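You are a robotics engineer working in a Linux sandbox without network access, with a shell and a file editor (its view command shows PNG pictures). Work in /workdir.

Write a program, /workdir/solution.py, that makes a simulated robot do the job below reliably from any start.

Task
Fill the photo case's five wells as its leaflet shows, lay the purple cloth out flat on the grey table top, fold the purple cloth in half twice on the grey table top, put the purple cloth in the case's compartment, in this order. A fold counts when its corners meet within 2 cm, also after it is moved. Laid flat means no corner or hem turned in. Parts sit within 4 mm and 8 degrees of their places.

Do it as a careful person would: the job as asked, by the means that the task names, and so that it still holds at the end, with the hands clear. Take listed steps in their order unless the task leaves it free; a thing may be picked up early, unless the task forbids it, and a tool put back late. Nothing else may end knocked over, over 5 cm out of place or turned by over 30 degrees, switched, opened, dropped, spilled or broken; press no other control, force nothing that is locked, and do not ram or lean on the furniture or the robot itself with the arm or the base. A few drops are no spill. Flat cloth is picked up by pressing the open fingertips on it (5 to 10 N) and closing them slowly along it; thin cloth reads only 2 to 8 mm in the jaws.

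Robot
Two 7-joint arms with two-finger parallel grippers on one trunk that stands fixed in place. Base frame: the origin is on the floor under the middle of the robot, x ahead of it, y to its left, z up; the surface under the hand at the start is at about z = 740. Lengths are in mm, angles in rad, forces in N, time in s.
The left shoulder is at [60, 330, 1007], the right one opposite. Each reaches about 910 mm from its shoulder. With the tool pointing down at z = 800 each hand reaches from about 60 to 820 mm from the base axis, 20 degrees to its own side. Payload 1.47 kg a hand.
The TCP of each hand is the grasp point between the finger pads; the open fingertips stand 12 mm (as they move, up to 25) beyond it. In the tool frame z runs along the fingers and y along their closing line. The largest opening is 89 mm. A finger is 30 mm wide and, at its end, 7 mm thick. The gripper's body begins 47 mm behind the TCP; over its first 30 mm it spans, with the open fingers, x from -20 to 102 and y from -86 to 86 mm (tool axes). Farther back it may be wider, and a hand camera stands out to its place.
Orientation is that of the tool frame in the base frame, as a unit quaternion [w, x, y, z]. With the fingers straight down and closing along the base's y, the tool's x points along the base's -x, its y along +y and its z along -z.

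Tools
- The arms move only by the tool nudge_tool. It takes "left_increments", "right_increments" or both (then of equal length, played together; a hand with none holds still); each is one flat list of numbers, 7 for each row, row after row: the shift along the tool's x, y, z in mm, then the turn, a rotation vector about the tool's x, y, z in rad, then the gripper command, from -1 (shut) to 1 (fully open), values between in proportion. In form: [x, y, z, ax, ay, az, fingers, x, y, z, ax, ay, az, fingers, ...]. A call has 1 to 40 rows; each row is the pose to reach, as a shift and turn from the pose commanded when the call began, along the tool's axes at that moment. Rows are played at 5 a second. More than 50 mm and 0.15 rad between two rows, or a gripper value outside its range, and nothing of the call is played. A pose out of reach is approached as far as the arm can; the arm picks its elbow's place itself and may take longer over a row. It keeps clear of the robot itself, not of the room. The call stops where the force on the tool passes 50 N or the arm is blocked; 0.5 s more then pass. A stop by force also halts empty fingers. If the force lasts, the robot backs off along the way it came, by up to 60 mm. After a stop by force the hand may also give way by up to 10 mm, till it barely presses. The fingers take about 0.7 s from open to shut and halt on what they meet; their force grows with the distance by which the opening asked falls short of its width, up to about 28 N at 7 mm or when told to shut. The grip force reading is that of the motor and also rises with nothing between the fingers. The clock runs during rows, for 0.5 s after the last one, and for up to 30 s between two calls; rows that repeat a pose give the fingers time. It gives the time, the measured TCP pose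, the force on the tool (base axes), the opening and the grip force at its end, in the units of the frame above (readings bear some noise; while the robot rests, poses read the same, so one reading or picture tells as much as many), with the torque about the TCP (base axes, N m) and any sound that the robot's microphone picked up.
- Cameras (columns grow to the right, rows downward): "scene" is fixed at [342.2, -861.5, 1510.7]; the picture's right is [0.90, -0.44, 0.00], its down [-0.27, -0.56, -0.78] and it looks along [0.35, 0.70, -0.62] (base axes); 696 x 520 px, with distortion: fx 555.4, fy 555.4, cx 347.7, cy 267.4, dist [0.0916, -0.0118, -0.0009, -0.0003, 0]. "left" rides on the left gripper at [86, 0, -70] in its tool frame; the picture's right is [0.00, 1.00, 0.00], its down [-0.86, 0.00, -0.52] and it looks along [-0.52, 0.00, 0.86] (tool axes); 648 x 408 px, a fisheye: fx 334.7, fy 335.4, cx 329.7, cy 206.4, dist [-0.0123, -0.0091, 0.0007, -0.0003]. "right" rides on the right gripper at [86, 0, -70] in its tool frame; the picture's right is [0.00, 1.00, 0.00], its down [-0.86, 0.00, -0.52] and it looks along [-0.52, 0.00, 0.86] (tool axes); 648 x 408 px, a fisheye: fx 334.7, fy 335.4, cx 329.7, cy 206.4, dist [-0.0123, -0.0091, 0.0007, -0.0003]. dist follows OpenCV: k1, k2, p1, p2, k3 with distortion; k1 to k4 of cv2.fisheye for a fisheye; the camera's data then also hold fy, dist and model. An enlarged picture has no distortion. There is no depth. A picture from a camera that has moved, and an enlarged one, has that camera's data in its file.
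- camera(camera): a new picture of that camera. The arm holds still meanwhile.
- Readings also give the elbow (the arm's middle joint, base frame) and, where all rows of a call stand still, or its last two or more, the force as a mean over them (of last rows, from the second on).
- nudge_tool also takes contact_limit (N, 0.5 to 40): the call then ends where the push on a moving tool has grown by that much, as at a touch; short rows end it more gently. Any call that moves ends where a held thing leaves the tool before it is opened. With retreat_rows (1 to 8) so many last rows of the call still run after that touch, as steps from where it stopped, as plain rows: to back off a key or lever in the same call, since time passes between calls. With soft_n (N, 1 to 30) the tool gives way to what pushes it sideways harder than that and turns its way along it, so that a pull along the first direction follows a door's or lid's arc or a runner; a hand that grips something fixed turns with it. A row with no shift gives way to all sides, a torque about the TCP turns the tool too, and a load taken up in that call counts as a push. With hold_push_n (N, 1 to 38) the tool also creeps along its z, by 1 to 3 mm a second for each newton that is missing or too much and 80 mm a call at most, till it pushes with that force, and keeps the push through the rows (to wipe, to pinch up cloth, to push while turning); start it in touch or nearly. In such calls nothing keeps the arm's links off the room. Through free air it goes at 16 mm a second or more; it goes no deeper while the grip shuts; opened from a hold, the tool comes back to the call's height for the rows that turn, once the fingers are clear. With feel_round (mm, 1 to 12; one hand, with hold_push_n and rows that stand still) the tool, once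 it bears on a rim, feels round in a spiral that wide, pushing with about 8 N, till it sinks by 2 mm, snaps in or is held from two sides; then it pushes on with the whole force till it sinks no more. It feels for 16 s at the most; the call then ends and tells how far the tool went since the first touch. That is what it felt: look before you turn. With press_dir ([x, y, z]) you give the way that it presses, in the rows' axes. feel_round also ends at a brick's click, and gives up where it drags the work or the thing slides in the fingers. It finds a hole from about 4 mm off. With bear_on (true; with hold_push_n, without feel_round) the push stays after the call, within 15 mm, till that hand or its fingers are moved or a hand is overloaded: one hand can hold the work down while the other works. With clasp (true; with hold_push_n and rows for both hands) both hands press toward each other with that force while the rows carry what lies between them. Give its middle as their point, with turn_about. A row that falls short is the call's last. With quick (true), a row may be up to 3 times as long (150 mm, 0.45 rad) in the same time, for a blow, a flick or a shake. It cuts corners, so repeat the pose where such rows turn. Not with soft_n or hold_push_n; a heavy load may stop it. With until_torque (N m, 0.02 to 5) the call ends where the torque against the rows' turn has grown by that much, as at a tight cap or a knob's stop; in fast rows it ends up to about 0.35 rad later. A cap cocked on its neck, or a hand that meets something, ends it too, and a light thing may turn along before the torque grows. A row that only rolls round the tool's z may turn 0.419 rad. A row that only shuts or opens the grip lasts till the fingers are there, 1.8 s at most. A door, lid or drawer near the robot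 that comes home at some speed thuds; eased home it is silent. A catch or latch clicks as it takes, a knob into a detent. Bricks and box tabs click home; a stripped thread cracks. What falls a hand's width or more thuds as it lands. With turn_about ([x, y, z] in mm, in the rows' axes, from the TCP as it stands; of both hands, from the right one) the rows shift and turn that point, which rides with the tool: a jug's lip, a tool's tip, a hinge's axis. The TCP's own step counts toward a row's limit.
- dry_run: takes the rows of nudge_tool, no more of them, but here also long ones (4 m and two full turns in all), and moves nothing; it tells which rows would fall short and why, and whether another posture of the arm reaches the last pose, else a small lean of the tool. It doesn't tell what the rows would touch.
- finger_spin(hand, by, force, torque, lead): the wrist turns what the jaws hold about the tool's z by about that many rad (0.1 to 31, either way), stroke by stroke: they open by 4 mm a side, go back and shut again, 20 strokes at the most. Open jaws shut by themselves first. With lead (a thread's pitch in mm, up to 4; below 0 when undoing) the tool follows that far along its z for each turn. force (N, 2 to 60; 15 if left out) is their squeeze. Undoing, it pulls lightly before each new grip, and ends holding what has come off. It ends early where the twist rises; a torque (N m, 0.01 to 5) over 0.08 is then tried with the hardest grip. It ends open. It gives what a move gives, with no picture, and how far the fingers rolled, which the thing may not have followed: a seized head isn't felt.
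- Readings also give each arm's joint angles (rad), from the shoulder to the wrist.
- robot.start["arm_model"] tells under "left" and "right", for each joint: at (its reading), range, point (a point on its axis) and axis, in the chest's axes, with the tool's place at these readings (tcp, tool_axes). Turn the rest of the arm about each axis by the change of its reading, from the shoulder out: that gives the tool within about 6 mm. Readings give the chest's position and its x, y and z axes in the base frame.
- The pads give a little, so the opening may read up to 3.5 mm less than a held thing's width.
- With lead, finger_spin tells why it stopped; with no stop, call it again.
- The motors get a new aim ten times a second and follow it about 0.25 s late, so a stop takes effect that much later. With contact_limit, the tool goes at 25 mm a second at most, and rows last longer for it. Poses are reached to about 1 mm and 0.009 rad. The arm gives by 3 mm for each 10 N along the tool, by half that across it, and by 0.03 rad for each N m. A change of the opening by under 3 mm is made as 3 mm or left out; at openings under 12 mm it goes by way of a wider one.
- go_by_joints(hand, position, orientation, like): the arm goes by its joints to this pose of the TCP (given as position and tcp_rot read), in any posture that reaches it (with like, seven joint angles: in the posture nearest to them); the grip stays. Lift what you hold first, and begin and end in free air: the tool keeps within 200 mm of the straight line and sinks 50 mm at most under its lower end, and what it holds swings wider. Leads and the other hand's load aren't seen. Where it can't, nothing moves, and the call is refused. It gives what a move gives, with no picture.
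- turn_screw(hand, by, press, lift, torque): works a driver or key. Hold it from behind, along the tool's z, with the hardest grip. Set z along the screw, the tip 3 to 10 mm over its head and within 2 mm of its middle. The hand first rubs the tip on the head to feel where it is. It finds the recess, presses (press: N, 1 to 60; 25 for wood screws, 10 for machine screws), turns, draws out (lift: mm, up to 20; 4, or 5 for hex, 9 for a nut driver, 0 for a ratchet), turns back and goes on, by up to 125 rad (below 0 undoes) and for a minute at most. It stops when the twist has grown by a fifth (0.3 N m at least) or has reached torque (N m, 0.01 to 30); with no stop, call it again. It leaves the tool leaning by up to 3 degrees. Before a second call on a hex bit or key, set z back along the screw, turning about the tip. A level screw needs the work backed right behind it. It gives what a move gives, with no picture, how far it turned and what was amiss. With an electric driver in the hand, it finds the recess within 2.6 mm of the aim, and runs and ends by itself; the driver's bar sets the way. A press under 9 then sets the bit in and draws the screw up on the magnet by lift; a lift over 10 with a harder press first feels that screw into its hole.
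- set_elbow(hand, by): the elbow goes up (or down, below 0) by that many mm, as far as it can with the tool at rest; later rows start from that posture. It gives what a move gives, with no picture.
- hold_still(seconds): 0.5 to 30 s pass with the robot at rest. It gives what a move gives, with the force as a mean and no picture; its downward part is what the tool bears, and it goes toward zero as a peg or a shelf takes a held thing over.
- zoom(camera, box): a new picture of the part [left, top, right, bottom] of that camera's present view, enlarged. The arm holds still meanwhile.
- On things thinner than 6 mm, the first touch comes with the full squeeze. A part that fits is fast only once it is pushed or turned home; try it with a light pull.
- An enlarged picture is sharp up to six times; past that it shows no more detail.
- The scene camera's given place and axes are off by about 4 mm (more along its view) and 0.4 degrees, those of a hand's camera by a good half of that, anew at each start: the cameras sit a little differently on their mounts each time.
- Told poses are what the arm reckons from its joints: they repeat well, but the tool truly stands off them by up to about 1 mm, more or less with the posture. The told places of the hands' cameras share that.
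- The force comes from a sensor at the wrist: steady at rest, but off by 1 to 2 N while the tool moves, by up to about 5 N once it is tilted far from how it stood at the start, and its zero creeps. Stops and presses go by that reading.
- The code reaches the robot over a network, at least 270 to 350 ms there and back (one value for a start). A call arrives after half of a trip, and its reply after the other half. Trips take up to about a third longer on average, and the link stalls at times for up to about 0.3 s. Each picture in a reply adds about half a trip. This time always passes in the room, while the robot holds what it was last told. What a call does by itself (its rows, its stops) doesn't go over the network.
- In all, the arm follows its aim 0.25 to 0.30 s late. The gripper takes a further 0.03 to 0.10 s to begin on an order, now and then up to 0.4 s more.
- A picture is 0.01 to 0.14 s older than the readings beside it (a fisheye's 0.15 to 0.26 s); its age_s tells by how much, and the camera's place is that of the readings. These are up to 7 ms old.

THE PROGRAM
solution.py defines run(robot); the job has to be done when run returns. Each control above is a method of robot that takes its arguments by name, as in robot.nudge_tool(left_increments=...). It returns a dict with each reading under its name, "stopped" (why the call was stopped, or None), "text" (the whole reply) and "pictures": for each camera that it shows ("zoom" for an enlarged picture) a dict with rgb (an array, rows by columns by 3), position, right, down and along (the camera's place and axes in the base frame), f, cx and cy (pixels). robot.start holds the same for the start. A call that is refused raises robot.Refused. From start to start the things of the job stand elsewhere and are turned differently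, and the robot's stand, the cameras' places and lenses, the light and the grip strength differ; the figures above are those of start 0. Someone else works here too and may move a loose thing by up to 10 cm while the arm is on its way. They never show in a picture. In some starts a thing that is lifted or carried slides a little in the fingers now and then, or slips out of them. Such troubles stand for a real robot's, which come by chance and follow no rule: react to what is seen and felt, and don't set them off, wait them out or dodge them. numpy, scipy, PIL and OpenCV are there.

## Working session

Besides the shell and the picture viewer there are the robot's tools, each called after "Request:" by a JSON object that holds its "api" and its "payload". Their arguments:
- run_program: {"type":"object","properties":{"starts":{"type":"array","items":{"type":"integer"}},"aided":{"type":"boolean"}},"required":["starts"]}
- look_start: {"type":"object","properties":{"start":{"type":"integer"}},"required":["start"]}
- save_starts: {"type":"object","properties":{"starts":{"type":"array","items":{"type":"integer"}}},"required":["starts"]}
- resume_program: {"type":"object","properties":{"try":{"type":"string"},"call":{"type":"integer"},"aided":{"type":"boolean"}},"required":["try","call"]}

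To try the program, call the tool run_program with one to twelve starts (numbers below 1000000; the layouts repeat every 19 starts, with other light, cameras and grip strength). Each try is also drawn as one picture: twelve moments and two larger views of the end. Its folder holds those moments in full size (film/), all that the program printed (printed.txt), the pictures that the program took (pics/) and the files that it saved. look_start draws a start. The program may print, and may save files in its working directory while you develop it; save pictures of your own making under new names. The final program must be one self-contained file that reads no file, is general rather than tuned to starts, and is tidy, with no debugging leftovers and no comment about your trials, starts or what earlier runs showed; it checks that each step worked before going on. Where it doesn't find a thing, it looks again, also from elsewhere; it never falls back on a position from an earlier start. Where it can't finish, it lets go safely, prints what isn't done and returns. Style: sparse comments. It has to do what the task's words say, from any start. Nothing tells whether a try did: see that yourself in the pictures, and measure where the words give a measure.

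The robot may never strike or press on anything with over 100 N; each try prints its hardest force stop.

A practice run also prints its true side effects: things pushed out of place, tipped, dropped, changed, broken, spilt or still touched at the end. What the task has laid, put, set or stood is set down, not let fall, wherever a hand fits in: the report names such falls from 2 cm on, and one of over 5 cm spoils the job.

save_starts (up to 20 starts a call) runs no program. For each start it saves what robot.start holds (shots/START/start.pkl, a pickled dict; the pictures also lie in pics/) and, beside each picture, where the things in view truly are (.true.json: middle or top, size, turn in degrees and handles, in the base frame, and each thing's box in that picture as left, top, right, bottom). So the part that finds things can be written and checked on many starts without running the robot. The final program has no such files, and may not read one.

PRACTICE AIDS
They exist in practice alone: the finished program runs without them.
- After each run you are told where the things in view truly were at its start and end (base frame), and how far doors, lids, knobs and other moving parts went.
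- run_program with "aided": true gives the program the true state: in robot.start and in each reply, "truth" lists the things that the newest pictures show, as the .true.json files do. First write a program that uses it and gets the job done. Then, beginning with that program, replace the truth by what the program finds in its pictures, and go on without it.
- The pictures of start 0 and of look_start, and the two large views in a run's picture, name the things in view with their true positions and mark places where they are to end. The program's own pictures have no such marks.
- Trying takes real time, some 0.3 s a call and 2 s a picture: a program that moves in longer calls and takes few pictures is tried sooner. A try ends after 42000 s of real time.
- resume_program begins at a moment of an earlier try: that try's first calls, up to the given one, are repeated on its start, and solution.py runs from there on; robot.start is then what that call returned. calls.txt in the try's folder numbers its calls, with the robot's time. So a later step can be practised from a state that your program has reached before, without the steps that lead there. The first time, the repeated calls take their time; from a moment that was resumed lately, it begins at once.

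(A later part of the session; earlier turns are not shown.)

```bash
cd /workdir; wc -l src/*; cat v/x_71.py
```

```text
     1 src/ORDER
   257 src/base.py
   599 src/cloth.py
   192 src/clothplan.py
   153 src/clothsee.py
   113 src/main.py
   253 src/motion.py
   300 src/parts.py
   206 src/partsee.py
   145 src/room.py
   217 src/roomsee.py
  2436 total

Spy.cap=85*60
_bw0=Planner.best_way
def _bw(self,grasps,sheet,*a,**k):
    self.way=_bw0(self,grasps,sheet,*a,**k); self.sheet=sheet; return self.way
Planner.best_way=_bw
def _true(): return np.array(Spy.me.truth['purple cloth']['own_corners'])
_fold0=Folder.fold
def _fold(self,shape):
    C=_true(); r=_fold0(self,shape); self.order=None
    if r:
        self.top=(C[:,:2]-C[:,:2].mean(0))@heading(self.planner.way[0].ahead)<0
        say('  F1Z',[('T' if t else 'B')+str(round(z-741)) for t,z in zip(self.top,C[:,2])])
    return r
Folder.fold=_fold
_lc0=Folder.least_curl
def _lc(self,shape):
    r=_lc0(self,shape); C=_true()
    say('  CURL',[(round(z),round(C[np.linalg.norm(C[:,:2]-xy,axis=1).argmin(),2]-741)) for xy,z in self.curls],r); return r
Folder.least_curl=_lc
def _rep(f,name,goal,side):
    C=_true()[f.order]; m=C.mean(0); D=C-m; a=heading(goal)
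    say('  REP',name,'fwd',(D[:,:2]@a).round(),'lat',(side*D[:,:2]@left_of(a)).round(),'z',(C[:,2]-741).round(),'max',round(np.linalg.norm(C[:,None]-C,axis=2).max()),[h.width for h in f.robot.hands])
_pd0=Folder.pinch_doubled
def _pd(self,grasp,route,shape):
    C=_true(); front=(C[:,:2]-grasp.middle)@heading(grasp.ahead)>0
    pick=lambda t,f:int(np.argmax((self.top==t)&(front==f)))
    self.order=[pick(1,1),pick(0,1),pick(0,0),pick(1,0)]; self.side=side=grasp.sides[0]
    say('  STRIP lat',(side*(C[self.order,:2]-C[:,:2].mean(0))@heading(grasp.ahead+90)).round(),'along',((C[self.order,:2]-grasp.middle)@heading(grasp.ahead)).round(),'z',C[self.order,2]-741,'inset',round(shape.depth(grasp.start[1][0])))
    return _pd0(self,grasp,route,shape)
Folder.pinch_doubled=_pd
_survey0=Folder.survey
def _survey(self,*a,**k):
    s=_survey0(self,*a,**k)
    if getattr(self,'order',None) and s.share<0.3: _rep(self,'seen',self.ahead,self.side)
    return s
Folder.survey=_survey
_work0=Job.work
def _work(self):
    _work0(self); say('SUCCESS')
Job.work=_work
_halve0=Folder.halve
def _halve(self,shape,grasps,sheet,lure,pinch,*a,**k):
    if 'fit' in k and Spy.me.no in (380,382,383,389,390,393,397,398):
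        sheet.table=self.room.table
        return _halve0(self,shape,grasps,sheet,lambda c,g:lure(c,g)+20*(not sheet.scraped(g)),pinch,*a,**k)
    return _halve0(self,shape,grasps,sheet,lure,pinch,*a,**k)
Folder.halve=_halve
Spy.cap=80*60
```

```bash
cd /workdir; cat src/cloth.py
```

```text
# ---------------------------------------------------------------- handling the cloth

PINCH_FORCE = 8.0
THICK_RIDGE = 3.0
TWO_LAYERS = 2.55
SLANT = 40
STAND_FRONT = 163.0
SURVEY_PITCH = 26
STROKED_DIAGONAL = 495.0
LOOP_PULL = 18.0
LOOP_STAGES = [(0, 0, 56, 8), (60, 0, 30, 8), (32, LOOP_PULL, 22, 12)]


def holds_cloth(hand):
    return 0.6 < hand.width < 22


def above(route, height, opening=None):
    return {hand: [(poses[0][0] + height * UP, poses[0][1], opening)] for hand, poses in route.items()}


def anywhere(centres, _):
    return excess(np.linalg.norm(centres - [480, 150], axis=-1), 150)


class Folder:
    def __init__(self, robot, room):
        self.robot, self.room, self.planner = robot, room, Planner(robot, room)
        self.chance = np.random.default_rng(0)
        self.ahead = 0.0
        self.last_held, self.curls, self.crease_insets = [], [], cycle((10, 20, 14))
        self.doubled = self.low_nose = self.rumpled = False
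        self.tidyings, self.fussy = 0, True

    # ---- looking

    def survey(self, z=TABLE_Z + 2, yaw=180, lean=0):
        robot, room = self.robot, self.room
        for _ in range(5):
            hand, aim = robot.left if room.cloth[1] > 0 else robot.right, at(room.cloth, TABLE_Z)
            robot.rearrange({hand: (*hand.vantage(aim, 500, yaw, lean - SURVEY_PITCH, SURVEY_PITCH), MAX_OPENING)})
            wide = robot.look(hand)
            heap = find_heap([wide], room.table)
            if heap is None:
                room.survey()
                continue
            room.cloth = (heap.min(0) + heap.max(0)) / 2
            if norm(room.cloth - aim[:2]) < 80:
                radius = np.abs(at(heap - room.cloth, 0) @ wide.axes[:, :2]).max() + 35
                shape = Silhouette(robot.zoom(hand, at(room.cloth, TABLE_Z), radius), room.cloth, z)
                if shape.share < 0.03:
                    continue
                say("survey", shape.centre, shape.share * 100, [(t.corner.round().tolist(), round(t.flaw, 1)) for t in shape.tips], [round(length_of(e)) for e in shape.edges])
                Spy.me.cloth()
                room.check_case(wide)
                return shape
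        raise GiveUp("the cloth was not found")

    def calibrate(self, shape):
        """Learn how the left camera sits, from a second picture of the flat cloth with the hand turned round."""
        hand, first = self.robot.left, shape.view
        other = self.survey(yaw=20)
        slides = turn([0, 1, 0], -SURVEY_PITCH)[:, :2]
        shift = slides @ np.linalg.lstsq(((first.tool[1] - other.view.tool[1]) @ slides)[:2], other.centre - shape.centre, rcond=None)[0]
        say("  left mount", shift)
        if norm(shift) < 9:
            hand.mount[:3] += shift
            other.view.remount(hand.mount)
        return Silhouette(other.view, other.centre, other.z)

    # ---- moving

    def approach(self, goals, shape):
        """Bring the hands over the cloth; with a shape, True only if it still lies so."""
        robot, first = self.robot, next(iter(goals))
        for hand in goals:
            robot.untangle(hand)
        return robot.rearrange(goals) and (shape is None or shape.matches(robot.look(first), first.pos))

    def touch(self, grasp, route, shape, hands=None):
        """Set the fingertips, or only those of some hands, on the cloth at the route's start."""
        if self.approach({hand: path[0] for hand, path in above(route, HOVER, grasp.opening).items()}, shape):
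            if self.lower({hand: route[hand] for hand in hands or route}):
                return True
            self.release(grasp.hands, grasp.opening)
        return False

    def lower(self, route):
        self.robot.follow(above(route, -2), speed=25, settle=0, contact_limit=5)
        return all(hand.pos[2] < poses[0][0][2] + 18 for hand, poses in route.items())

    def gather(self, hands, opening):
        """Press the open fingertips on the cloth and close them along it."""
        for _ in range(3):
            openings = [opening] * 3 + [*np.arange(opening - 8, 14, -8), 0, 0]
            if self.robot.play({hand: [(hand.pos, hand.rot, width) for width in openings] for hand in hands}, hold_push_n=PINCH_FORCE):
                return
            opening = min(hand.width for hand in hands)

    def pinch(self, grasp, route, shape=None):
        """Pinch the cloth up and try the hold."""
        if self.touch(grasp, route, shape):
            self.gather(route, grasp.opening)
            say("  pinched", [hand.width for hand in route])
            Spy.me.cloth()
            if all(map(holds_cloth, route)) and self.robot.follow(above(route, 18), speed=90) and all(map(holds_cloth, route)):
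                say("  lifted", [hand.width for hand in route])
                return True
            self.unpinch(route, grasp.opening)
        return False

    def clamp(self, hand, tip, opening):
        """Shut the fingers without pressing, their tips staying at that height."""
        self.robot.play({hand: [(tip - tip_length(max(width, 16)) * hand.rot[:, 2], hand.rot, width)
                                for width in [*np.arange(opening - 12, 18, -12), 16, 0, 0]]})

    def pinch_doubled(self, grasp, route, shape):
        """Raise the crease and draw it outward: both layers then rise in a loop between the open fingers at the other edge."""
        robot, (edge, crease), (tip, _, _) = self.robot, grasp.hands, grasp.start[0]
        if not self.touch(grasp, route, shape, [crease]):
            return False
        self.gather([crease], grasp.opening)
        say("  crease", crease.width)
        self.rumpled = True
        if holds_cloth(crease) and crease.width > TWO_LAYERS:
            outward, fingers, start = unit(at(grasp.start[1][0] - tip, 0)), edge.rot[:, 2], crease.pos
            tip = route[edge][0][0] + tip_length(grasp.opening) * fingers
            for lift, pull, opening, height in LOOP_STAGES:
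                robot.follow({crease: [(start + lift * UP + pull * outward, None, None)],
                              edge: [(tip + height * UP + pull * outward - tip_length(opening) * fingers, None, opening)]}, speed=60, settle=0)
                say("  LOOP", lift and robot.zoom(edge, tip + 26 * UP + pull * outward, 75) and Spy.me.n)
            self.clamp(edge, tip + height * UP + pull * outward, opening)
            say("  pinched", [hand.width for hand in route], robot.zoom(edge, tip + 26 * UP + pull * outward, 75) and Spy.me.n)
            if all(map(holds_cloth, route)) and edge.width > TWO_LAYERS:
                self.rumpled, self.tidyings = False, 0
                return True
            self.release([edge], 40)
        self.unpinch({crease: route[crease]}, grasp.opening, True)
        return False

    def unpinch(self, route, opening, smooth=False):
        self.robot.follow(above(route, 3), speed=25, settle=0, contact_limit=5)
        if smooth:
            self.robot.play({hand: [(hand.pos, hand.rot, width) for width in opening * ramp(np.arange(10), 3, 8)] for hand in route},
                            hold_push_n=PINCH_FORCE)
        self.release(list(route), opening)

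    def scoop(self, grasp, route, shape):
        """Slip the lower of the slanted fingers under the raised crease and shut the upper one on it."""
        robot = self.robot

        def poses(lead, back=0):
            return {hand: [(position + (grasp.opening - 4) / 2 * upper_side(rot) + at(lead * heading(grasp.ahead), 0) - back * rot[:, 2],
                            rot, grasp.opening)] for hand, ((position, rot, _), *_) in route.items()}

        if self.approach({hand: path[0] for hand, path in poses(16, HOVER).items()}, shape):
            robot.follow(poses(16, -4), speed=25, settle=0, contact_limit=2)
            say("  scoop height", [hand.pos[2] - path[0][0][2] for hand, path in poses(16).items()])
            if all(hand.pos[2] < path[0][0][2] + 8 for hand, path in poses(16).items()):
                robot.follow({hand: [(at(path[0][0], hand.pos[2]), None, None)] for hand, path in poses(0).items()}, speed=25, settle=0)
                robot.grip(route, 16, rows=4, settle=0)
                robot.grip(route, 0, settle=2)
                say("  scooped", [hand.width for hand in route])
                if all(map(holds_cloth, route)):
                    return True
            self.release(grasp.hands, grasp.opening)
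        return False

    def nip(self, grasp, route, shape):
        """Pin the cloth with one finger just behind its crease, and turn the crease up with the other."""
        (hand, ((position, rot, _), *_)), = route.items()
        outward = at(heading(grasp.ahead), 0) / 2
        if self.touch(grasp, {hand: [(position + (grasp.opening - 4) * outward, rot, None)]}, shape):
            self.robot.play({hand: [(hand.pos - (grasp.opening - max(width, 4)) * outward, hand.rot, width)
                                    for width in [grasp.opening] * 4 + [*np.arange(grasp.opening - 6, 14, -6), 0, 0]]}, hold_push_n=4)
            say("  nipped", hand.width, self.robot.zoom(hand, hand.fingertips(), 60) and Spy.me.n)
            Spy.me.cloth()
            if holds_cloth(hand) and hand.width > TWO_LAYERS:
                return True
            self.release([hand], grasp.opening)
        return False

    def release(self, hands, opening):
        robot = self.robot
        robot.grip(hands, opening, rows=2, settle=0)
        robot.follow({hand: [(hand.pos - 25 * hand.rot[:, 2] + height * UP, None, None) for height in (0, HOVER - 25)]
                      for hand in hands}, speed=120, settle=0)
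        for hand in hands:
            self.shed(hand)

    def shed(self, hand):
        """If the cloth clings to an open finger, rub it off on the table."""
        robot = self.robot
        for force in (6, 9, 12):
            if not clings(robot.look(hand, bare=True), hand):
                return
            say("  snag", hand.side)
            robot.move(hand, rot=tool_axes(hand.yaw()), opening=14)
            robot.move(hand, at(hand.pos, TABLE_Z + 20), speed=25, contact_limit=4)
            robot.grip([hand], 75, rows=6, hold_push_n=force)
            robot.move(hand, hand.pos + 90 * UP, speed=120)

    def carry(self, route, first, last):
        arrived = self.robot.follow({hand: poses[first:last] for hand, poses in route.items()}, speed=150)
        say("  w", [hand.width for hand in route])
        Spy.me.cloth()
        return all(holds_cloth(hand) and (arrived or norm(hand.pos - poses[last - 1][0]) < 25) for hand, poses in route.items())

    def lay(self, route, first, opening):
        """Follow the route to its end on the table and let go."""
        if all(map(holds_cloth, route)) and self.carry(route, first, -1):
            self.robot.follow({hand: poses[-1:] for hand, poses in route.items()}, speed=25, contact_limit=6)
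            self.last_held = [(hand.fingertips()[:2], hand.width > THICK_RIDGE) for hand in route]
            self.release(list(route), opening)
        else:
            self.put_down()

    def way_down(self, hands, sheet, lure=anywhere):
        """A route that lays the cloth which those hands hold now, or None."""
        tips = [hand.fingertips() for hand in hands]
        line = bearing(tips[0] - tips[1]) if len(hands) == 2 else hands[0].yaw()
        grasps = []
        for ahead in [self.ahead] if len(hands) == 2 else line + np.arange(0, 360, 90):
            flips = [90 * round(wrap(hand.yaw() - ahead) / 90) for hand in hands]
            grasps.append((0, Grasp(ahead, 30, hands, [(tip, ahead) for tip in tips], flips)))

        def frames(grasp, end, goal):
            return sheet.carry(grasp, grasp.middle, grasp.ahead, end, goal, sheet.span - 8) + sheet.lay(grasp, end, goal)

        way = self.planner.best_way(grasps, sheet, lure, frames, holding=True)
        if way:
            self.room.cloth = way[1] - sheet.hang / 2 * heading(way[2])
        return way and way[3]

    def put_down(self):
        """Lay the cloth on the table with one hand, if any still holds it."""
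        robot = self.robot
        hand, idle = sorted(robot.hands, key=holds_cloth, reverse=True)
        robot.grip([idle] if holds_cloth(hand) else robot.hands, 50)
        lift = [(at(hand.pos, max(hand.pos[2], TABLE_Z + 200)), None, None)]
        robot.follow({hand: 2 * lift, idle: [(at(idle.pos, max(idle.pos[2], TABLE_Z + 200)), None, None), idle.rest()]})
        if holds_cloth(hand):
            route = self.way_down([hand], Sheet(0, 380, 0, 12))
            if route and self.carry(route, 0, -1):
                robot.follow({hand: route[hand][-1:]}, speed=25, contact_limit=6)
            elif holds_cloth(hand):
                robot.move(hand, at(hand.pos, TABLE_Z + 45), speed=25, contact_limit=4)
            self.last_held = []
            self.release([hand], 44)

    # ---- laying it flat

    def corner_spot(self, tip, side, inset):
        """Where to pinch a tip across the edge before it (0) or after it (1), and the direction to close in."""
        along = tip.sides[side]
        inward = left_of(along) * (1 if side else -1)
        reach = 30 if tip.notch else np.clip(8 + (inset + 25) / np.tan(np.radians(tip.angle + 0.1)), 20, 60)
        return tip.corner + reach * along + inset * inward, bearing(-inward)

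    def hems(self, shape, inset):
        """Pairs of pinches (place, closing direction) that may hold one hem, each with a doubt that is near 0 for a whole, plain one."""
        frills = np.maximum(shape.bends(6), 0)
        for pair in permutations(shape.tips, 2):
            first, second = pair
            length = norm(first.corner - second.corner)
            again = [thick for tip in pair for xy, thick in self.last_held if norm(tip.xy - xy) < 60]
            doubt = 0.3 * len(again) + 0.8 * sum(again) + 1.5 * (len(again) > 1 and shape.share < 0.9)
            shortness = (CLOTH_SIDE - 10 - length) / (55 - 30 * ramp(shape.share, 0.7, 0.85))
            spots = [self.corner_spot(first, 1, inset), self.corner_spot(second, 0, inset)]
            yield (doubt + max((length - CLOTH_SIDE - 8) / 10, shortness, 0) + 0.35 * (first.flaw + second.flaw)
                   + min(shape.bulge(*pair) / 12, 5) + 1.8 * sum(shape.roughness(xy) for xy, _ in spots)), spots
            if shape.share < 0.3 and not (first.notch or second.notch):
                # In a heap the folds make smooth outlines, and a gathered hem a frilly one.
                arc = shape.between(*pair)
                yield (doubt + 3.5 - frills[arc].mean() / 6 + abs(2 * len(arc) - 0.58 * CLOTH_SIDE) / 70 + (first.angle + second.angle) / 100
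                       + shape.bulge(*pair) / 80), [(tip.inside, facing([first.xy, second.xy])) for tip in pair]

    def spread(self, shape, whim, over, inset):
        """Take the two tips likeliest to be the ends of a hem, pull them taut and draw the cloth over the table, if `over` on its other face."""
        robot, grasps, sure = self.robot, [], set()
        for doubt, spots in self.hems(shape, inset):
< truncated lines 284-347 >
...e a doubled edge take its top layer alone."""
        best, stale, over = 0.0, 0, False
        for _ in range(rounds):
            best, stale = (shape.share, 0) if shape.share > best + 0.04 else (best, stale + 1)
            inset = 45 if self.doubled or stale == 2 and shape.share < 0.7 else 18
            whim = stale if shape.share < 0.85 else stale / 3
            if (stale >= 4 and shape.share < 0.7 or self.doubled and shape.share < 0.35
                    or not (self.spread(shape, whim, over, inset) or self.spread(shape, whim, not over, inset))):
                self.draw_out(shape)
                best = 0.0
            shape, self.doubled = self.survey(), False
            if self.is_flat(shape):
                return shape
            over = shape.share > 0.85 and stale % 9 == 8
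        raise GiveUp("the cloth would not lie flat")

    def stroke(self, first, last, closings, opening, swing=0):
        """The easiest grasp and route by which one hand goes from one point on the cloth to another, or None."""
        ways = [(*steered, grasp) for closing in closings for grasp in self.planner.grasps(closing, opening, [(first, closing)])
                if (steered := self.planner.steer(grasp, [grasp.start, grasp.frame(last, closing + swing, self.room.ground(last) - TABLE_Z)]))]
        return min(ways, key=lambda way: way[0])[:0:-1] if ways else None

    def stretch(self, shape, ends, length, inset, force):
        """Press on the cloth near two points of its outline and slide them that far apart; False if the arms cannot."""
        along = unit(ends[1] - ends[0])
        ways = [(*steered, grasp) for closing in (bearing(along), bearing(along) + 90)
                for grasp in self.planner.grasps(bearing(along) - 90, 20, [(ends[0] + inset * along, closing), (ends[1] - inset * along, closing)])
                if (steered := self.planner.steer(grasp, [grasp.start]))]
        if ways:
            _, route, grasp = min(ways, key=lambda way: way[0])
            if self.touch(grasp, route, shape):
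                stroke = at(along, 0) * (length - length_of(ends)) / 2
                self.robot.play({hand: [(hand.pos + side * share * stroke, hand.rot, 20) for share in ramp(np.arange(10), 1, 8)]
                                 for hand, side in zip(grasp.hands, grasp.sides)}, hold_push_n=force)
                Spy.me.cloth()
                self.release(grasp.hands, 20)
        return bool(ways)

    def square_up(self, shape):
        """Where the weave is askew, stroke the cloth outward along its shorter diagonal; True if that was tried."""
        short, long = sorted((shape.edges[::2, 0], shape.edges[1::2, 0]), key=length_of)
        say("  diagonals", length_of(short), length_of(long))
        return length_of(long) - length_of(short) > 7 and self.stretch(shape, short, STROKED_DIAGONAL, 45, PINCH_FORCE)

    def press_corners(self, shape):
        """Flatten the corners whose tips are on the table; an arched one would turn under in the fold."""
        for corner, height in self.curls:
            inward = unit(shape.centre - corner)
            way = height < 6 and self.stroke(corner + 2 * inward, corner + 18 * inward, bearing(inward) + np.array([0, 45, 90, 135]), 10)
            if way:
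                (hand, (first, last)), = way[1].items()
                if self.approach({hand: (first[0] + HOVER * UP, first[1], 10)}, None):
                    self.lower({hand: [last]})
                    say("  IRON", corner, height, hand.pos[2] - last[0][2], hand.force)
                    self.release([hand], 10)

    def smooth_strip(self, shape):
        self.rumpled = False
        return self.stretch(shape, [shape.edge_facing(self.ahead + side).mean(0) for side in (90, -90)], CLOTH_SIDE + 6, 32, 5)

    # ---- folding

    def turning(self, centres, ahead):
        """For each free wall's inward heading: the degrees that cloth at those places must turn on its way in."""
        way = self.room.compartment().centre - centres
        course = np.degrees(np.arctan2(way[..., 1], way[..., 0]))
        return {entry: np.abs(wrap(course - ahead)) + np.abs(wrap(entry - course))
                for entry in self.room.case.yaw + np.array([90, 180, 270])}

    def lure_strip(self, centres, goal):
        left, right = (np.linalg.norm(centres - hand.shoulder[:2], axis=-1) for hand in self.robot.hands)
        turning = np.min([list(self.turning(centres, goal + side).values()) for side in (90, -90)], axis=(0, 1))
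        in_line = ramp(abs(wrap(2 * goal + 56)), 70, 30)
        return 2 * in_line + excess(right - 630, 70) + excess(340 - left, 40) + excess(turning, 120)

    def lure_packet(self, centres, goal):
        right = np.linalg.norm(centres - self.robot.right.shoulder[:2], axis=-1)
        turning = np.min(list(self.turning(centres, goal).values()), axis=0)
        return excess(turning, 30) + excess(right - 600, 200) + excess(62 - self.room.case.gap(centres + 88 * heading(goal)), 8)

    def curl_cost(self, shape, ahead, scraped=True):
        """A curled corner stays raised on top; in the leading half it may turn under, unless the table's edge opens it."""
        return sum(excess(z - 8, 6 if scraped else 2) if (xy - shape.centre) @ heading(ahead) > 0 else excess(z - 6, 5)
                   for xy, z in self.curls)

    def least_curl(self, shape):
        self.curls = shape.curls(self.survey(yaw=270, lean=32))
        say("  curls", [(xy.round().tolist(), round(z, 1)) for xy, z in self.curls], [round(self.curl_cost(shape, facing(edge)), 1) for edge in shape.edges])
        return min(self.curl_cost(shape, facing(edge)) for edge in shape.edges)

    def middles(self, shape, insets):
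        """Spots on the middles of opposite long edges, the edge that trailed last coming first."""
        pairs = [sorted(pair, key=lambda edge: edge.mean(0) @ heading(self.ahead)) for pair in zip(shape.edges[:2], shape.edges[2:])]
        return [[shape.inside(edge, inset) for edge, inset in zip(pair, insets)] for pair in pairs if length_of(pair[0]) > 250]

    def abreast(self, spots, opening):
        return [grasp for ahead in bearing(spots[0] - spots[1]) + np.array([90, -90])
                for grasp in self.planner.grasps(ahead, opening, [(xy, ahead) for xy in spots])]

    def across_strip(self, spots):
        """Grasps on the open edge and the crease; the hand at the open edge has its camera on the outside."""
        grasps = [grasp for grasp in self.abreast(spots, 48) if heading(grasp.start[0][1]) @ (spots[1] - spots[0]) > 0]
        for grasp in grasps:
            grasp.staggers, grasp.pitch_play = [(HOVER, 0), (35, 0), (8, 30), (8, 60)], 6
        return grasps

    def halve(self, shape, grasps, sheet, lure, pinch, pull=0, fit=None):
        """Lift the cloth by two middles, so that its halves hang together, and lay it down; False if the arms cannot."""
        def frames(grasp, end, goal):
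            middle, span = grasp.middle + pull * unit(grasp.start[1][0][:2] - grasp.middle), sheet.span - 2
            return [grasp.start, grasp.frame(middle, grasp.ahead, sheet.top, min(grasp.span, span)),
                    *sheet.carry(grasp, middle, grasp.ahead, end, goal, span), *sheet.lay(grasp, end, goal)]

        def outlook(grasp, goal):
            return 2 * (self.curl_cost(shape, grasp.ahead, sheet.scraped(goal)) + sheet.scraped(goal))

        way = self.planner.best_way([(0, grasp) for grasp in grasps], sheet, lure, frames, fit=fit, outlook=outlook)
        if way and pinch(way[0], way[3], shape):
            _, end, self.ahead, route = way
            self.room.cloth, self.doubled, self.curls = end - sheet.hang / 2 * heading(self.ahead), True, []
            self.lay(route, 1, 32)
        return bool(way)

    def fold(self, shape):
        @cache
        def foldable(x, y, goal):
            return all(any(self.planner.steer(grasp, [grasp.start]) for grasp in self.across_strip([x, y] - np.outer([132, 12], heading(goal + error))))
                       for error in (-5, 5))

        grasps = [grasp for spots in self.middles(shape, (22, 22)) for grasp in self.abreast(spots, 46)]
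        span = min([CLOTH_SIDE - 46] + [grasp.span for grasp in grasps])
        table = self.room.table
        sheet = Sheet(span, 157, 80, 12, SLANT, table if max(z for _, z in self.curls + [(None, 0)]) > 9 else None, tug=50)
        sheet.margins = {0: min(32, (table.centre[0] - table.half[0] - STAND_FRONT) / 2 + 2)}
        return self.halve(shape, grasps, sheet, self.lure_strip, self.pinch, fit=foldable)

    def fold_again(self, shape):
        grasps = [grasp for spots in self.middles(shape, (24, next(self.crease_insets))) for grasp in self.across_strip(spots)]
        sheet = Sheet(min([150] + [grasp.span for grasp in grasps]), 150, 70, 12, SLANT, tug=100)
        return self.halve(shape, grasps, sheet, self.lure_packet, self.pinch_doubled, LOOP_PULL)

    def by_the_nose(self, shape, low):
        crease = shape.edge_facing(self.ahead)
        inset, slant = (21, 8) if low else (10, SLANT if self.room.case.gap(crease.mean(0)) > 90 else 32)
        return self.planner.grasps(facing(crease), 40, [(shape.inside(crease, inset), facing(crease))], slant)

    def take_nose(self, grasp, route, shape):
        if (self.nip if self.low_nose else self.scoop)(grasp, route, shape):
            return True
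        self.low_nose = not self.low_nose
        return False

    def tidy(self, shape):
        """Draw the folded cloth up over the table's edge, which evens out its layers; False if the arms cannot."""
        sheet = Sheet(0, 155, 90, 12, SLANT, self.room.table)

        def lure(centres, goal):
            return self.lure_packet(centres, goal) / 3 + 99 * (not sheet.scraped(goal))

        def frames(grasp, end, goal):
            return [grasp.start, grasp.frame(shape.centre, grasp.ahead, sheet.top),
                    *sheet.carry(grasp, shape.centre, grasp.ahead, end, goal, 0), *sheet.lay(grasp, end, goal)]

        grasps = self.by_the_nose(shape, self.low_nose)
        for grasp in grasps:
            grasp.pitch_play = 7
        way = self.planner.best_way([(0, grasp) for grasp in grasps], sheet, lure, frames)
        if way and self.take_nose(way[0], way[3], shape):
            _, end, self.ahead, route = way
            say("  tidy", self.ahead)
            self.room.cloth, self.tidyings = end - sheet.hang / 2 * heading(self.ahead), self.tidyings + 1
            self.lay(route, 1, 32)
        return bool(way)

    def is_strip(self, shape):
        return shape.is_oblong((150, 184), (315, 362), 15, 24) and not (self.fussy and shape.is_tucked())

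    def is_packet(self, shape):
        return shape.is_oblong((145, 190), (145, 196), 12, 24)

    def is_neat(self, shape):
        return shape.is_oblong((160, 183), (160, 183), 7, 10.5) and not shape.is_tucked()

    # ---- putting it in the case

    def ways_in(self, grasp, centre):
        """Frames that draw the folded cloth low over a wall of the compartment, or else lift it in, with their costs."""
        room = self.room
        goal, hanging = room.compartment().centre, Sheet(0, 150, 30, 22, SLANT)
        s = np.linspace(0.1, 1, 10)
        for entry, turning in self.turning(centre, grasp.ahead).items():
            # Dragged cloth follows like a trailer with its axle behind the middle.
            first, last = centre - 45 * heading(grasp.ahead), goal - 45 * heading(entry)
            pull = norm(last - first) / 3
            curve = BPoly(np.array([first, first + pull * heading(grasp.ahead), last - pull * heading(entry), last])[:, None], [0, 1])
            course = unit(curve(s, 1))
            track, tips = curve(s) + 45 * course, curve(s) + (41 + norm(grasp.middle - centre)) * course
            heights = np.minimum(np.interp(np.linalg.norm(tips - tips[-1], axis=1), (0, 60, 170), (22, 58, 70)), 15 + 220 * s)
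            for righting in (0, 20, 32):
                yield (excess(turning, 45) + excess(80 - room.foam().gap(track).min(), 10) + righting / 20,
                       [grasp.frame(xy, bearing(way), height, 0, slant)
                        for xy, way, height, slant in zip(tips, course, heights, SLANT - righting * s)])
            yield (9 + turning / 200, [grasp.frame(centre, grasp.ahead, 200),
                                       *hanging.carry(grasp, centre, grasp.ahead, tips[-1], entry, 0), *hanging.lay(grasp, tips[-1], entry)])

    def settle_in(self, shape):
        """Press on the folded cloth in the compartment and slide it square into the middle."""
        goal = self.room.compartment()
        swing = np.mean([wrap(4 * (goal.yaw - facing(edge))) / 4 for edge in shape.edges])
        spot = shape.centre + 25 * unit(goal.centre - shape.centre)
        end = goal.centre + (turn(UP, swing) @ at(spot - shape.centre, 0))[:2]
        way = self.stroke(spot, end, goal.yaw + np.array([0, 45, 90, 135]), 60, swing)
        say("  settle", end - spot, swing, bool(way))
        if way and self.touch(*way, None):
            hand = way[0].hands[0]
            self.robot.play({hand: [(hand.pos + share * at(end - spot, 0), turn(UP, share * swing) @ hand.rot, 60)
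                                    for share in ramp(np.arange(14), 3, 12)]}, hold_push_n=6)
            self.release([hand], 60)
        return bool(way)

    def stow(self, shape):
        room = self.room
        self.robot.rearrange({})
        room.look_for_case()
        if room.compartment().gap(shape.centre) < 0:
            return not self.is_inside(shape) and self.settle_in(shape)
        if self.tidyings < (1 if self.is_neat(shape) else 3) and self.tidy(shape):
            return True
        if self.fussy and not self.is_neat(shape):
            return False
        ways = []
        for grasp in self.by_the_nose(shape, self.low_nose):
            for cost, frames in self.ways_in(grasp, shape.centre):
                steered = self.planner.steer(grasp, [grasp.start] + frames)
                if steered:
                    ways.append((cost + steered[0] + 0.5 * (grasp.hands[0] is self.robot.left), grasp, steered[1]))
        if not ways:
            return False
        cost, grasp, route = min(ways, key=lambda way: way[0])
        say("  stow", cost, grasp.hands[0].side, round(grasp.ahead), [p[0].round().tolist() for p in route[grasp.hands[0]][::5]], [round(angle_between(p[1][:, 2], -UP)) for p in route[grasp.hands[0]]])
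        if self.take_nose(grasp, route, shape):
            room.cloth = room.compartment().centre
            self.lay(route, 1, 32)
        return True

    def is_inside(self, shape):
        say("  inside", self.room.compartment().gap(shape.outline).max())
        return self.room.compartment().gap(shape.outline).max() < 3

    def is_stowed(self, shape):
        self.robot.rearrange({})
        self.room.look_for_case()
        return self.is_inside(shape) and (self.is_neat if self.fussy else self.is_packet)(shape)
```

```bash
cd /workdir; cat src/clothplan.py src/main.py
```

```text
# ---------------------------------------------------------------- planning the cloth's ways

LEANS = np.array([(0, 90), *product((10, 20, 32, 45, 58), range(0, 360, 30))])
LEAN_AXES = np.array([turn(at(heading(way), 0), angle) @ tool_axes(0) for angle, way in LEANS])
BOTH_TIPS_LEVEL = (LEANS[:, 1] % 180 == 90) & (LEANS[:, 0] < 40)
HOVER = 70.0


def excess(value, scale):
    return (np.maximum(value, 0) / scale) ** 2


def pitch_of(rot, yaw):
    """The hand's lean within the plane of what it pinches; a change of it wrings the cloth."""
    return np.degrees(np.arcsin(rot[..., :2, 2] @ heading(yaw)))


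class Grasp:
    """One pinch, or two side by side, by which the cloth is drawn along the heading `ahead`."""

    def __init__(self, ahead, opening, hands, spots, flips, slant=0):
        self.ahead, self.opening, self.hands, self.flips = ahead, opening, hands, flips
        self.start = [(tip, closing + flip, slant * np.sign(flip)) for (tip, closing), flip in zip(spots, flips)]
        tips = np.array([tip[:2] for tip, _ in spots])
        self.middle, self.span = tips.mean(0), norm(tips[0] - tips[-1])
        self.sides = tuple(np.sign((tips - self.middle) @ heading(ahead + 90)))
        self.staggers, self.pitch_play = [], 20.0

    def frame(self, middle, ahead, height, span=0, slant=0):
        """Each hand's fingertip point, yaw and roll; with a slant the wrist leads and the fingertips trail."""
        return [(at(middle + side * span / 2 * heading(ahead + 90), TABLE_Z + height), ahead + flip, slant * np.sign(flip))
                for side, flip in zip(self.sides, self.flips)]


class Sheet:
    """Cloth that hangs by `hang` from pinches `span` apart and is laid by drawing it over the table, or up over a free edge of `table`."""

    def __init__(self, span, hang, run_up, end_height, slant=0, table=None, tug=0):
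        self.span, self.hang, self.end_height, self.slant, self.table = span, hang, end_height, slant, table
        self.tug, self.run, self.top, self.width = tug, hang + run_up + tug, hang + 18, max(span + 42, 170)
        self.margins = {0: 32, 270: 32}

    def scraped(self, goal):
        return self.table is not None and goal in self.margins

    def lead_in(self, ends, goal):
        """How far behind those ends the cloth is let down."""
        if self.scraped(goal):
            return (ends - self.table.centre) @ heading(goal) + self.table.half @ np.abs(heading(goal)) + self.margins[goal]
        return np.full(ends.shape[:-1], self.run)

    def carry(self, grasp, middle, ahead, end, goal, span):
        swing, last = wrap(goal - ahead), end - (self.lead_in(end, goal) - 100 * self.scraped(goal)) * heading(goal)
        steps = np.linspace(0, 1, int(abs(swing) / 25) + 2)[1:]
        return [grasp.frame(middle + s * (last - middle), ahead + s * swing, self.top, span) for s in steps]

    def lay(self, grasp, end, goal):
        """The table's edge, or else a shallow glide, sweeps the lower hem backward instead of tucking it under."""
        if self.scraped(goal):
            first = [(self.lead_in(end, goal), height, 4, 0) for height in (self.top, self.hang - 110)]
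        else:
            first = [(self.run - 8, self.hang + 8, 4, 0), (self.hang - 15 + self.tug, self.hang - 18, 4, 0.3)]
        return [grasp.frame(end - back * heading(goal), goal, height, self.span - slack, share * self.slant)
                for back, height, slack, share in (*first, (36 + 0.3 * self.tug, 36, 1, 1), (0, self.end_height, 0, 1))]


class Planner:
    def __init__(self, robot, room):
        self.robot, self.room = robot, room
        self.resting = {hand: Posture(hand, hand.rest()[0], tool_axes(180)).balls for hand in robot.hands}

    def grasps(self, ahead, opening, spots, slant=0):
        """Every way to give the spots (place, closing direction) to the hands."""
        spots = [(at(xy, self.room.ground(xy) + (7.5 if slant else 0)), closing) for xy, closing in spots]
        if max(self.room.table.gap(tip) for tip, _ in spots) > -8:
            return []
        return [Grasp(ahead, opening, hands, spots, flips, slant) for hands in permutations(self.robot.hands, len(spots))
                for flips in product((90, -90), repeat=len(spots))]

    def leans(self, hand, tip, yaw, roll, opening, before, pitch, play):
        """The cheapest postures that put the fingertips there and follow on from the one before, near that pitch if one is given."""
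        rots = turn(UP, yaw) @ turn([1, 0, 0], roll) @ LEAN_AXES
        positions = tip + 14 * np.abs(rots[:, 2:, 0]) * UP - tip_length(opening) * rots[..., 2]
        stack = Posture(hand, positions, rots)
        good, costs = stack.ease > 0, excess(LEANS[:, 0], 65) + excess(0.15 - stack.ease, 0.4)
        if tip[2] < TABLE_Z + 30:
            good &= hand.reaches(positions + HOVER * UP, rots) & (BOTH_TIPS_LEVEL | bool(before and roll))
            if roll and not before:
                good &= hand.reaches(positions - (HOVER + 15) * rots[..., 2], rots)
            costs += LEANS[:, 0] / 40
        if pitch is not None:
            costs += ((pitch_of(rots, yaw) - pitch) / play) ** 2
        if before:
            good &= np.abs(stack.roll - before.roll) < 2.2
            costs += 2 * (1 - rots[..., 2] @ before.rot[:, 2])
        for k in sorted(np.flatnonzero(good), key=costs.__getitem__)[:24]:
            widths = (opening,) if before or roll else (opening, opening / 2, 0)
            if all(self.room.clearance(hand, positions[k] + 6 * UP, rots[k], width) > 4 for width in widths):
                yield costs[k], Posture(hand, positions[k], rots[k])

    def crossed(self, grasp, frame):
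        first, second = (tip[:2] for tip, *_ in frame)
        return unit(first - second) @ left_of(unit(first + second)) * np.sign(grasp.hands[0].shoulder[1]) < -0.6

    def apart(self, grasp, pair, starting):
        """Whether the arms stay clear of each other in those postures and, near the table, on the way up from them."""
        if len(pair) == 1:
            return all(ball_gap(pair[0][1].balls, balls) > 30 for hand, balls in self.resting.items() if hand not in grasp.hands)
        for rises in [(0, 0), (HOVER, HOVER)][:1 + (pair[0][1].position[2] < TABLE_Z + 60)] + grasp.staggers * starting:
            arms = [Posture(hand, posture.position + rise * UP, posture.rot).balls for hand, (_, posture), rise in zip(grasp.hands, pair, rises)]
            if ball_gap(*arms) < 4:
                return False
        return True

    def steer(self, grasp, frames, holding=False, pitches=None):
        """The cost of passing the frames and each hand's poses on the way, or None."""
        total, route = 0.0, {hand: [] for hand in grasp.hands}
        postures = [Posture(hand, hand.pos, hand.rot) if holding else None for hand in grasp.hands]
        kept = pitches or [pitch_of(hand.rot, hand.yaw()) if holding else None for hand in grasp.hands]
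        for frame in frames:
            if len(frame) == 2 and self.crossed(grasp, frame):
                return None
            for breadth in (1, 16):
                choices = [list(islice(self.leans(hand, *aim, 10 if aim[2] else 30 if before else grasp.opening, before, pitch, grasp.pitch_play), breadth))
                           for hand, aim, before, pitch in zip(grasp.hands, frame, postures, kept)]
                ranked = sorted(product(*choices), key=lambda pair: sum(cost for cost, _ in pair))
                best = next((pair for pair in ranked if self.apart(grasp, pair, frame is grasp.start)), None)
                if best:
                    break
            else:
                return None
            total, postures = total + sum(cost for cost, _ in best), [posture for _, posture in best]
            for hand, posture in zip(grasp.hands, postures):
                route[hand].append((posture.position, posture.rot, None))
        needed = [[pitch_of(pose[1], aim[1]) for pose, aim in zip(poses, aims)] for poses, aims in zip(route.values(), zip(*frames))]
        if kept[0] is None and np.ptp(needed, axis=1).max() > 3:
            return self.steer(grasp, frames, pitches=[max(values, key=abs) * 0.9 for values in needed])
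        return total, route

    def sites(self, sheet, grasp, lure):
        """For each heading, the best places for the pinches to end: (cost, middle, heading)."""
        room, found = self.room, []
        grid = lattice((230, -250), (860, 480), 5)[:, ::3].reshape(-1, 2)
        for goal in range(0, 360, 15):
            ahead, across = heading(goal), heading(goal + 90)
            if sum(side * across @ unit(hand.shoulder[:2]) for hand, side in zip(grasp.hands, grasp.sides)) < -0.8:
                continue
            lying, swept = (Box((16 - back) / 2 * ahead, goal, back + 16, sheet.width)
                            for back in (sheet.hang + 16, sheet.run))
            ends = grid[room.table.gap(grid[:, None] + lying.corners()).max(1) < 12]
            spare = [np.min([thing.gap(ends[:, None] + box.outline(4)).min(1) for thing in room.furniture()]
                            + [box.gap(np.vstack([room.case.corners(), room.case.centre]) - ends[:, None]).min(1)], axis=0) for box in (lying, swept)]
            costs = (excess(room.table.gap(ends[:, None] + lying.corners()).max(1) + 22, 18)
                     + excess(32 - spare[0], 22) + excess(8 - spare[0], 4) + excess(15 - spare[1], 30)
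                     + lure(ends + lying.centre, goal))
            lead_in = sheet.lead_in(ends, goal)
            starts, near = ends - lead_in[:, None] * ahead, 170 if sheet.scraped(goal) else 255
            costs += excess(lead_in - 32 - sheet.run, 100) if sheet.scraped(goal) else excess(room.table.gap(starts) + 20, 70)
            for hand, side in zip(grasp.hands, grasp.sides):
                for middles, low, high, scale in ((ends, 255, 680, 70), (starts, near, 700 - 0.3 * sheet.top, 140)):
                    distance = np.linalg.norm(middles + side * sheet.span / 2 * across - hand.shoulder[:2], axis=1)
                    costs += excess(distance - high, scale) + excess(low - distance, 40)
            for _ in range(2 if len(ends) else 0):
                best = costs.argmin()
                found.append((costs[best], ends[best], goal))
                costs[np.linalg.norm(ends - ends[best], axis=1) < 45] = np.inf
        return [site for site in found if site[0] < 40]

    def best_way(self, grasps, sheet, lure, frames, holding=False, fit=None, outlook=None):
        """Of the grasps (cost, grasp) and all sites, the cheapest that the arms can do: (grasp, end, heading, route)."""
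        sites, ranked = {}, []
        for cost, grasp in grasps:
            first = (0,) if holding else self.steer(grasp, [grasp.start])
            if first:
                key = frozenset(zip(grasp.hands, grasp.sides))
                if key not in sites:
                    sites[key] = self.sites(sheet, grasp, lure)
                for price, end, goal in sites[key]:
                    price += excess(abs(wrap(goal - grasp.ahead)), 90) + (outlook(grasp, goal) if outlook else 0)
                    ranked.append((cost + first[0] + price, grasp, end, goal))
        best, solved = (np.inf, None), 0
        for cost, grasp, end, goal in sorted(ranked, key=lambda way: way[0])[:200]:
            if cost > best[0] or solved > 14:
                break
            steered = (fit is None or fit(*end, goal)) and self.steer(grasp, frames(grasp, end, goal), holding)
            if steered:
                best, solved = min(best, (cost + steered[0], (grasp, end, goal, steered[1])), key=lambda way: way[0]), solved + 1
        if best[1]:  # dev
            say("  way", best[0], [(h.side[0], t.round().tolist()[:2], round(y)) for h, (t, y, _) in zip(best[1][0].hands, best[1][0].start)], round(best[1][0].ahead), "->", best[1][1], best[1][2], [[round(pitch_of(p[1], bearing(p[1][:, 1]) - 90)) for p in r] for r in best[1][3].values()])
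        return best[1]


# ---------------------------------------------------------------- the job

STEPS = ["fill the wells", "lay the cloth flat", "fold the cloth", "fold the cloth again", "put the cloth in the compartment"]
FUSSY_TRIES = (True, True, True, False, False)


class Job:
    def __init__(self, api):
        self.robot = Robot(api)
        self.room = Room(self.robot)
        self.packer, self.folder = Packer(self.robot, self.room), Folder(self.robot, self.room)
        self.done = 0

    def uncover_wells(self):
        robot, room = self.robot, self.room
        for yaw in (-70, -110, -70, -200, -290):
            robot.follow({robot.left: [robot.left.rest()]})
            if room.measure_wells(yaw):
                return
            if room.heap.gap(room.foam().outline()).min() < 0:
                self.folder.draw_out(self.folder.survey())
            robot.rearrange({})
            room.survey()
        raise GiveUp("the wells were not found")

    def lay_flat(self, shape):
        folder = self.folder
        if not folder.is_flat(shape):
            shape = folder.flatten(shape)
        for bearable in (2.6, 2.6, 4, 8, np.inf):
            if not self.robot.left.mount.any():
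                shape = folder.calibrate(shape)
            if folder.square_up(shape):
                shape = folder.survey()
            if folder.is_flat(shape) and folder.least_curl(shape) < bearable:
                folder.press_corners(shape)
                shape = folder.survey()
                if folder.is_flat(shape):
                    break
            shape = folder.flatten(shape)
        return shape

    def fold_and_stow(self, shape):
        """Go on from the flat cloth for as long as each step is seen to have worked, or to have changed nothing."""
        folder = self.folder
        looks = {2: folder.is_flat, 3: folder.is_strip, 4: folder.is_packet, 5: folder.is_stowed}
        steps = {2: folder.fold, 3: folder.fold_again, 4: folder.stow}
        self.done = 2
        for _ in range(16):
            say("PHASE", STEPS[self.done])
            if not steps[self.done](shape):
                break
            height = TABLE_Z + 4.5 * self.done - 4
            shape = folder.survey(height)
            if folder.rumpled and folder.smooth_strip(shape):
                shape = folder.survey(height - 4.5)
            if looks[self.done + 1](shape):
                self.done += 1
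            elif not looks[self.done](shape):
                break
            if self.done == len(STEPS):
                return shape
        self.done = 1
        return shape

    def work(self):
        robot, packer, folder = self.robot, self.packer, self.folder
        self.room.survey()
        self.uncover_wells()
        packer.fill(KINDS)
        self.done = 1
        say("PHASE", STEPS[self.done])
        packer.make_room()
        shape = folder.survey()
        for folder.fussy in FUSSY_TRIES:
            if self.done < len(STEPS):
                say("PHASE again")
                shape = self.fold_and_stow(self.lay_flat(shape))
        if self.done < len(STEPS):
            raise GiveUp("the cloth would not fold neatly")
        say("PHASE check")
        robot.rearrange({})
        packer.fill(packer.unseated(KINDS))

    def withdraw(self):
        """Set down whatever is still held and take the hands clear."""
        robot = self.robot
        if any(map(holds_cloth, robot.hands)):
            self.folder.put_down()
        for hand in robot.hands:
            if hand.width > hand.opening + 3:
                robot.move(hand, at(hand.pos, TABLE_Z + 25), speed=25, contact_limit=3)
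                robot.grip([hand], hand.width + 14, rows=3)
                robot.move(hand, hand.pos + 100 * UP, speed=120)
        robot.rearrange({})


def run(robot):
    robot = Spy(robot)  # dev
    job = Job(robot)
    try:
        job.work()
        print("Done: the wells are filled and the cloth lies folded in the compartment.")
    except (GiveUp, robot.Refused) as trouble:
        print(f"Stopped: {trouble}. Not done: {', '.join(STEPS[job.done:] or STEPS[:1])}.")
        say("STOPPED", trouble)
    except Exception:  # dev
        say(__import__("traceback").format_exc())
    with suppress(GiveUp, robot.Refused):
        job.withdraw()
    say("END", job.done, Spy.me.state["t"])
```

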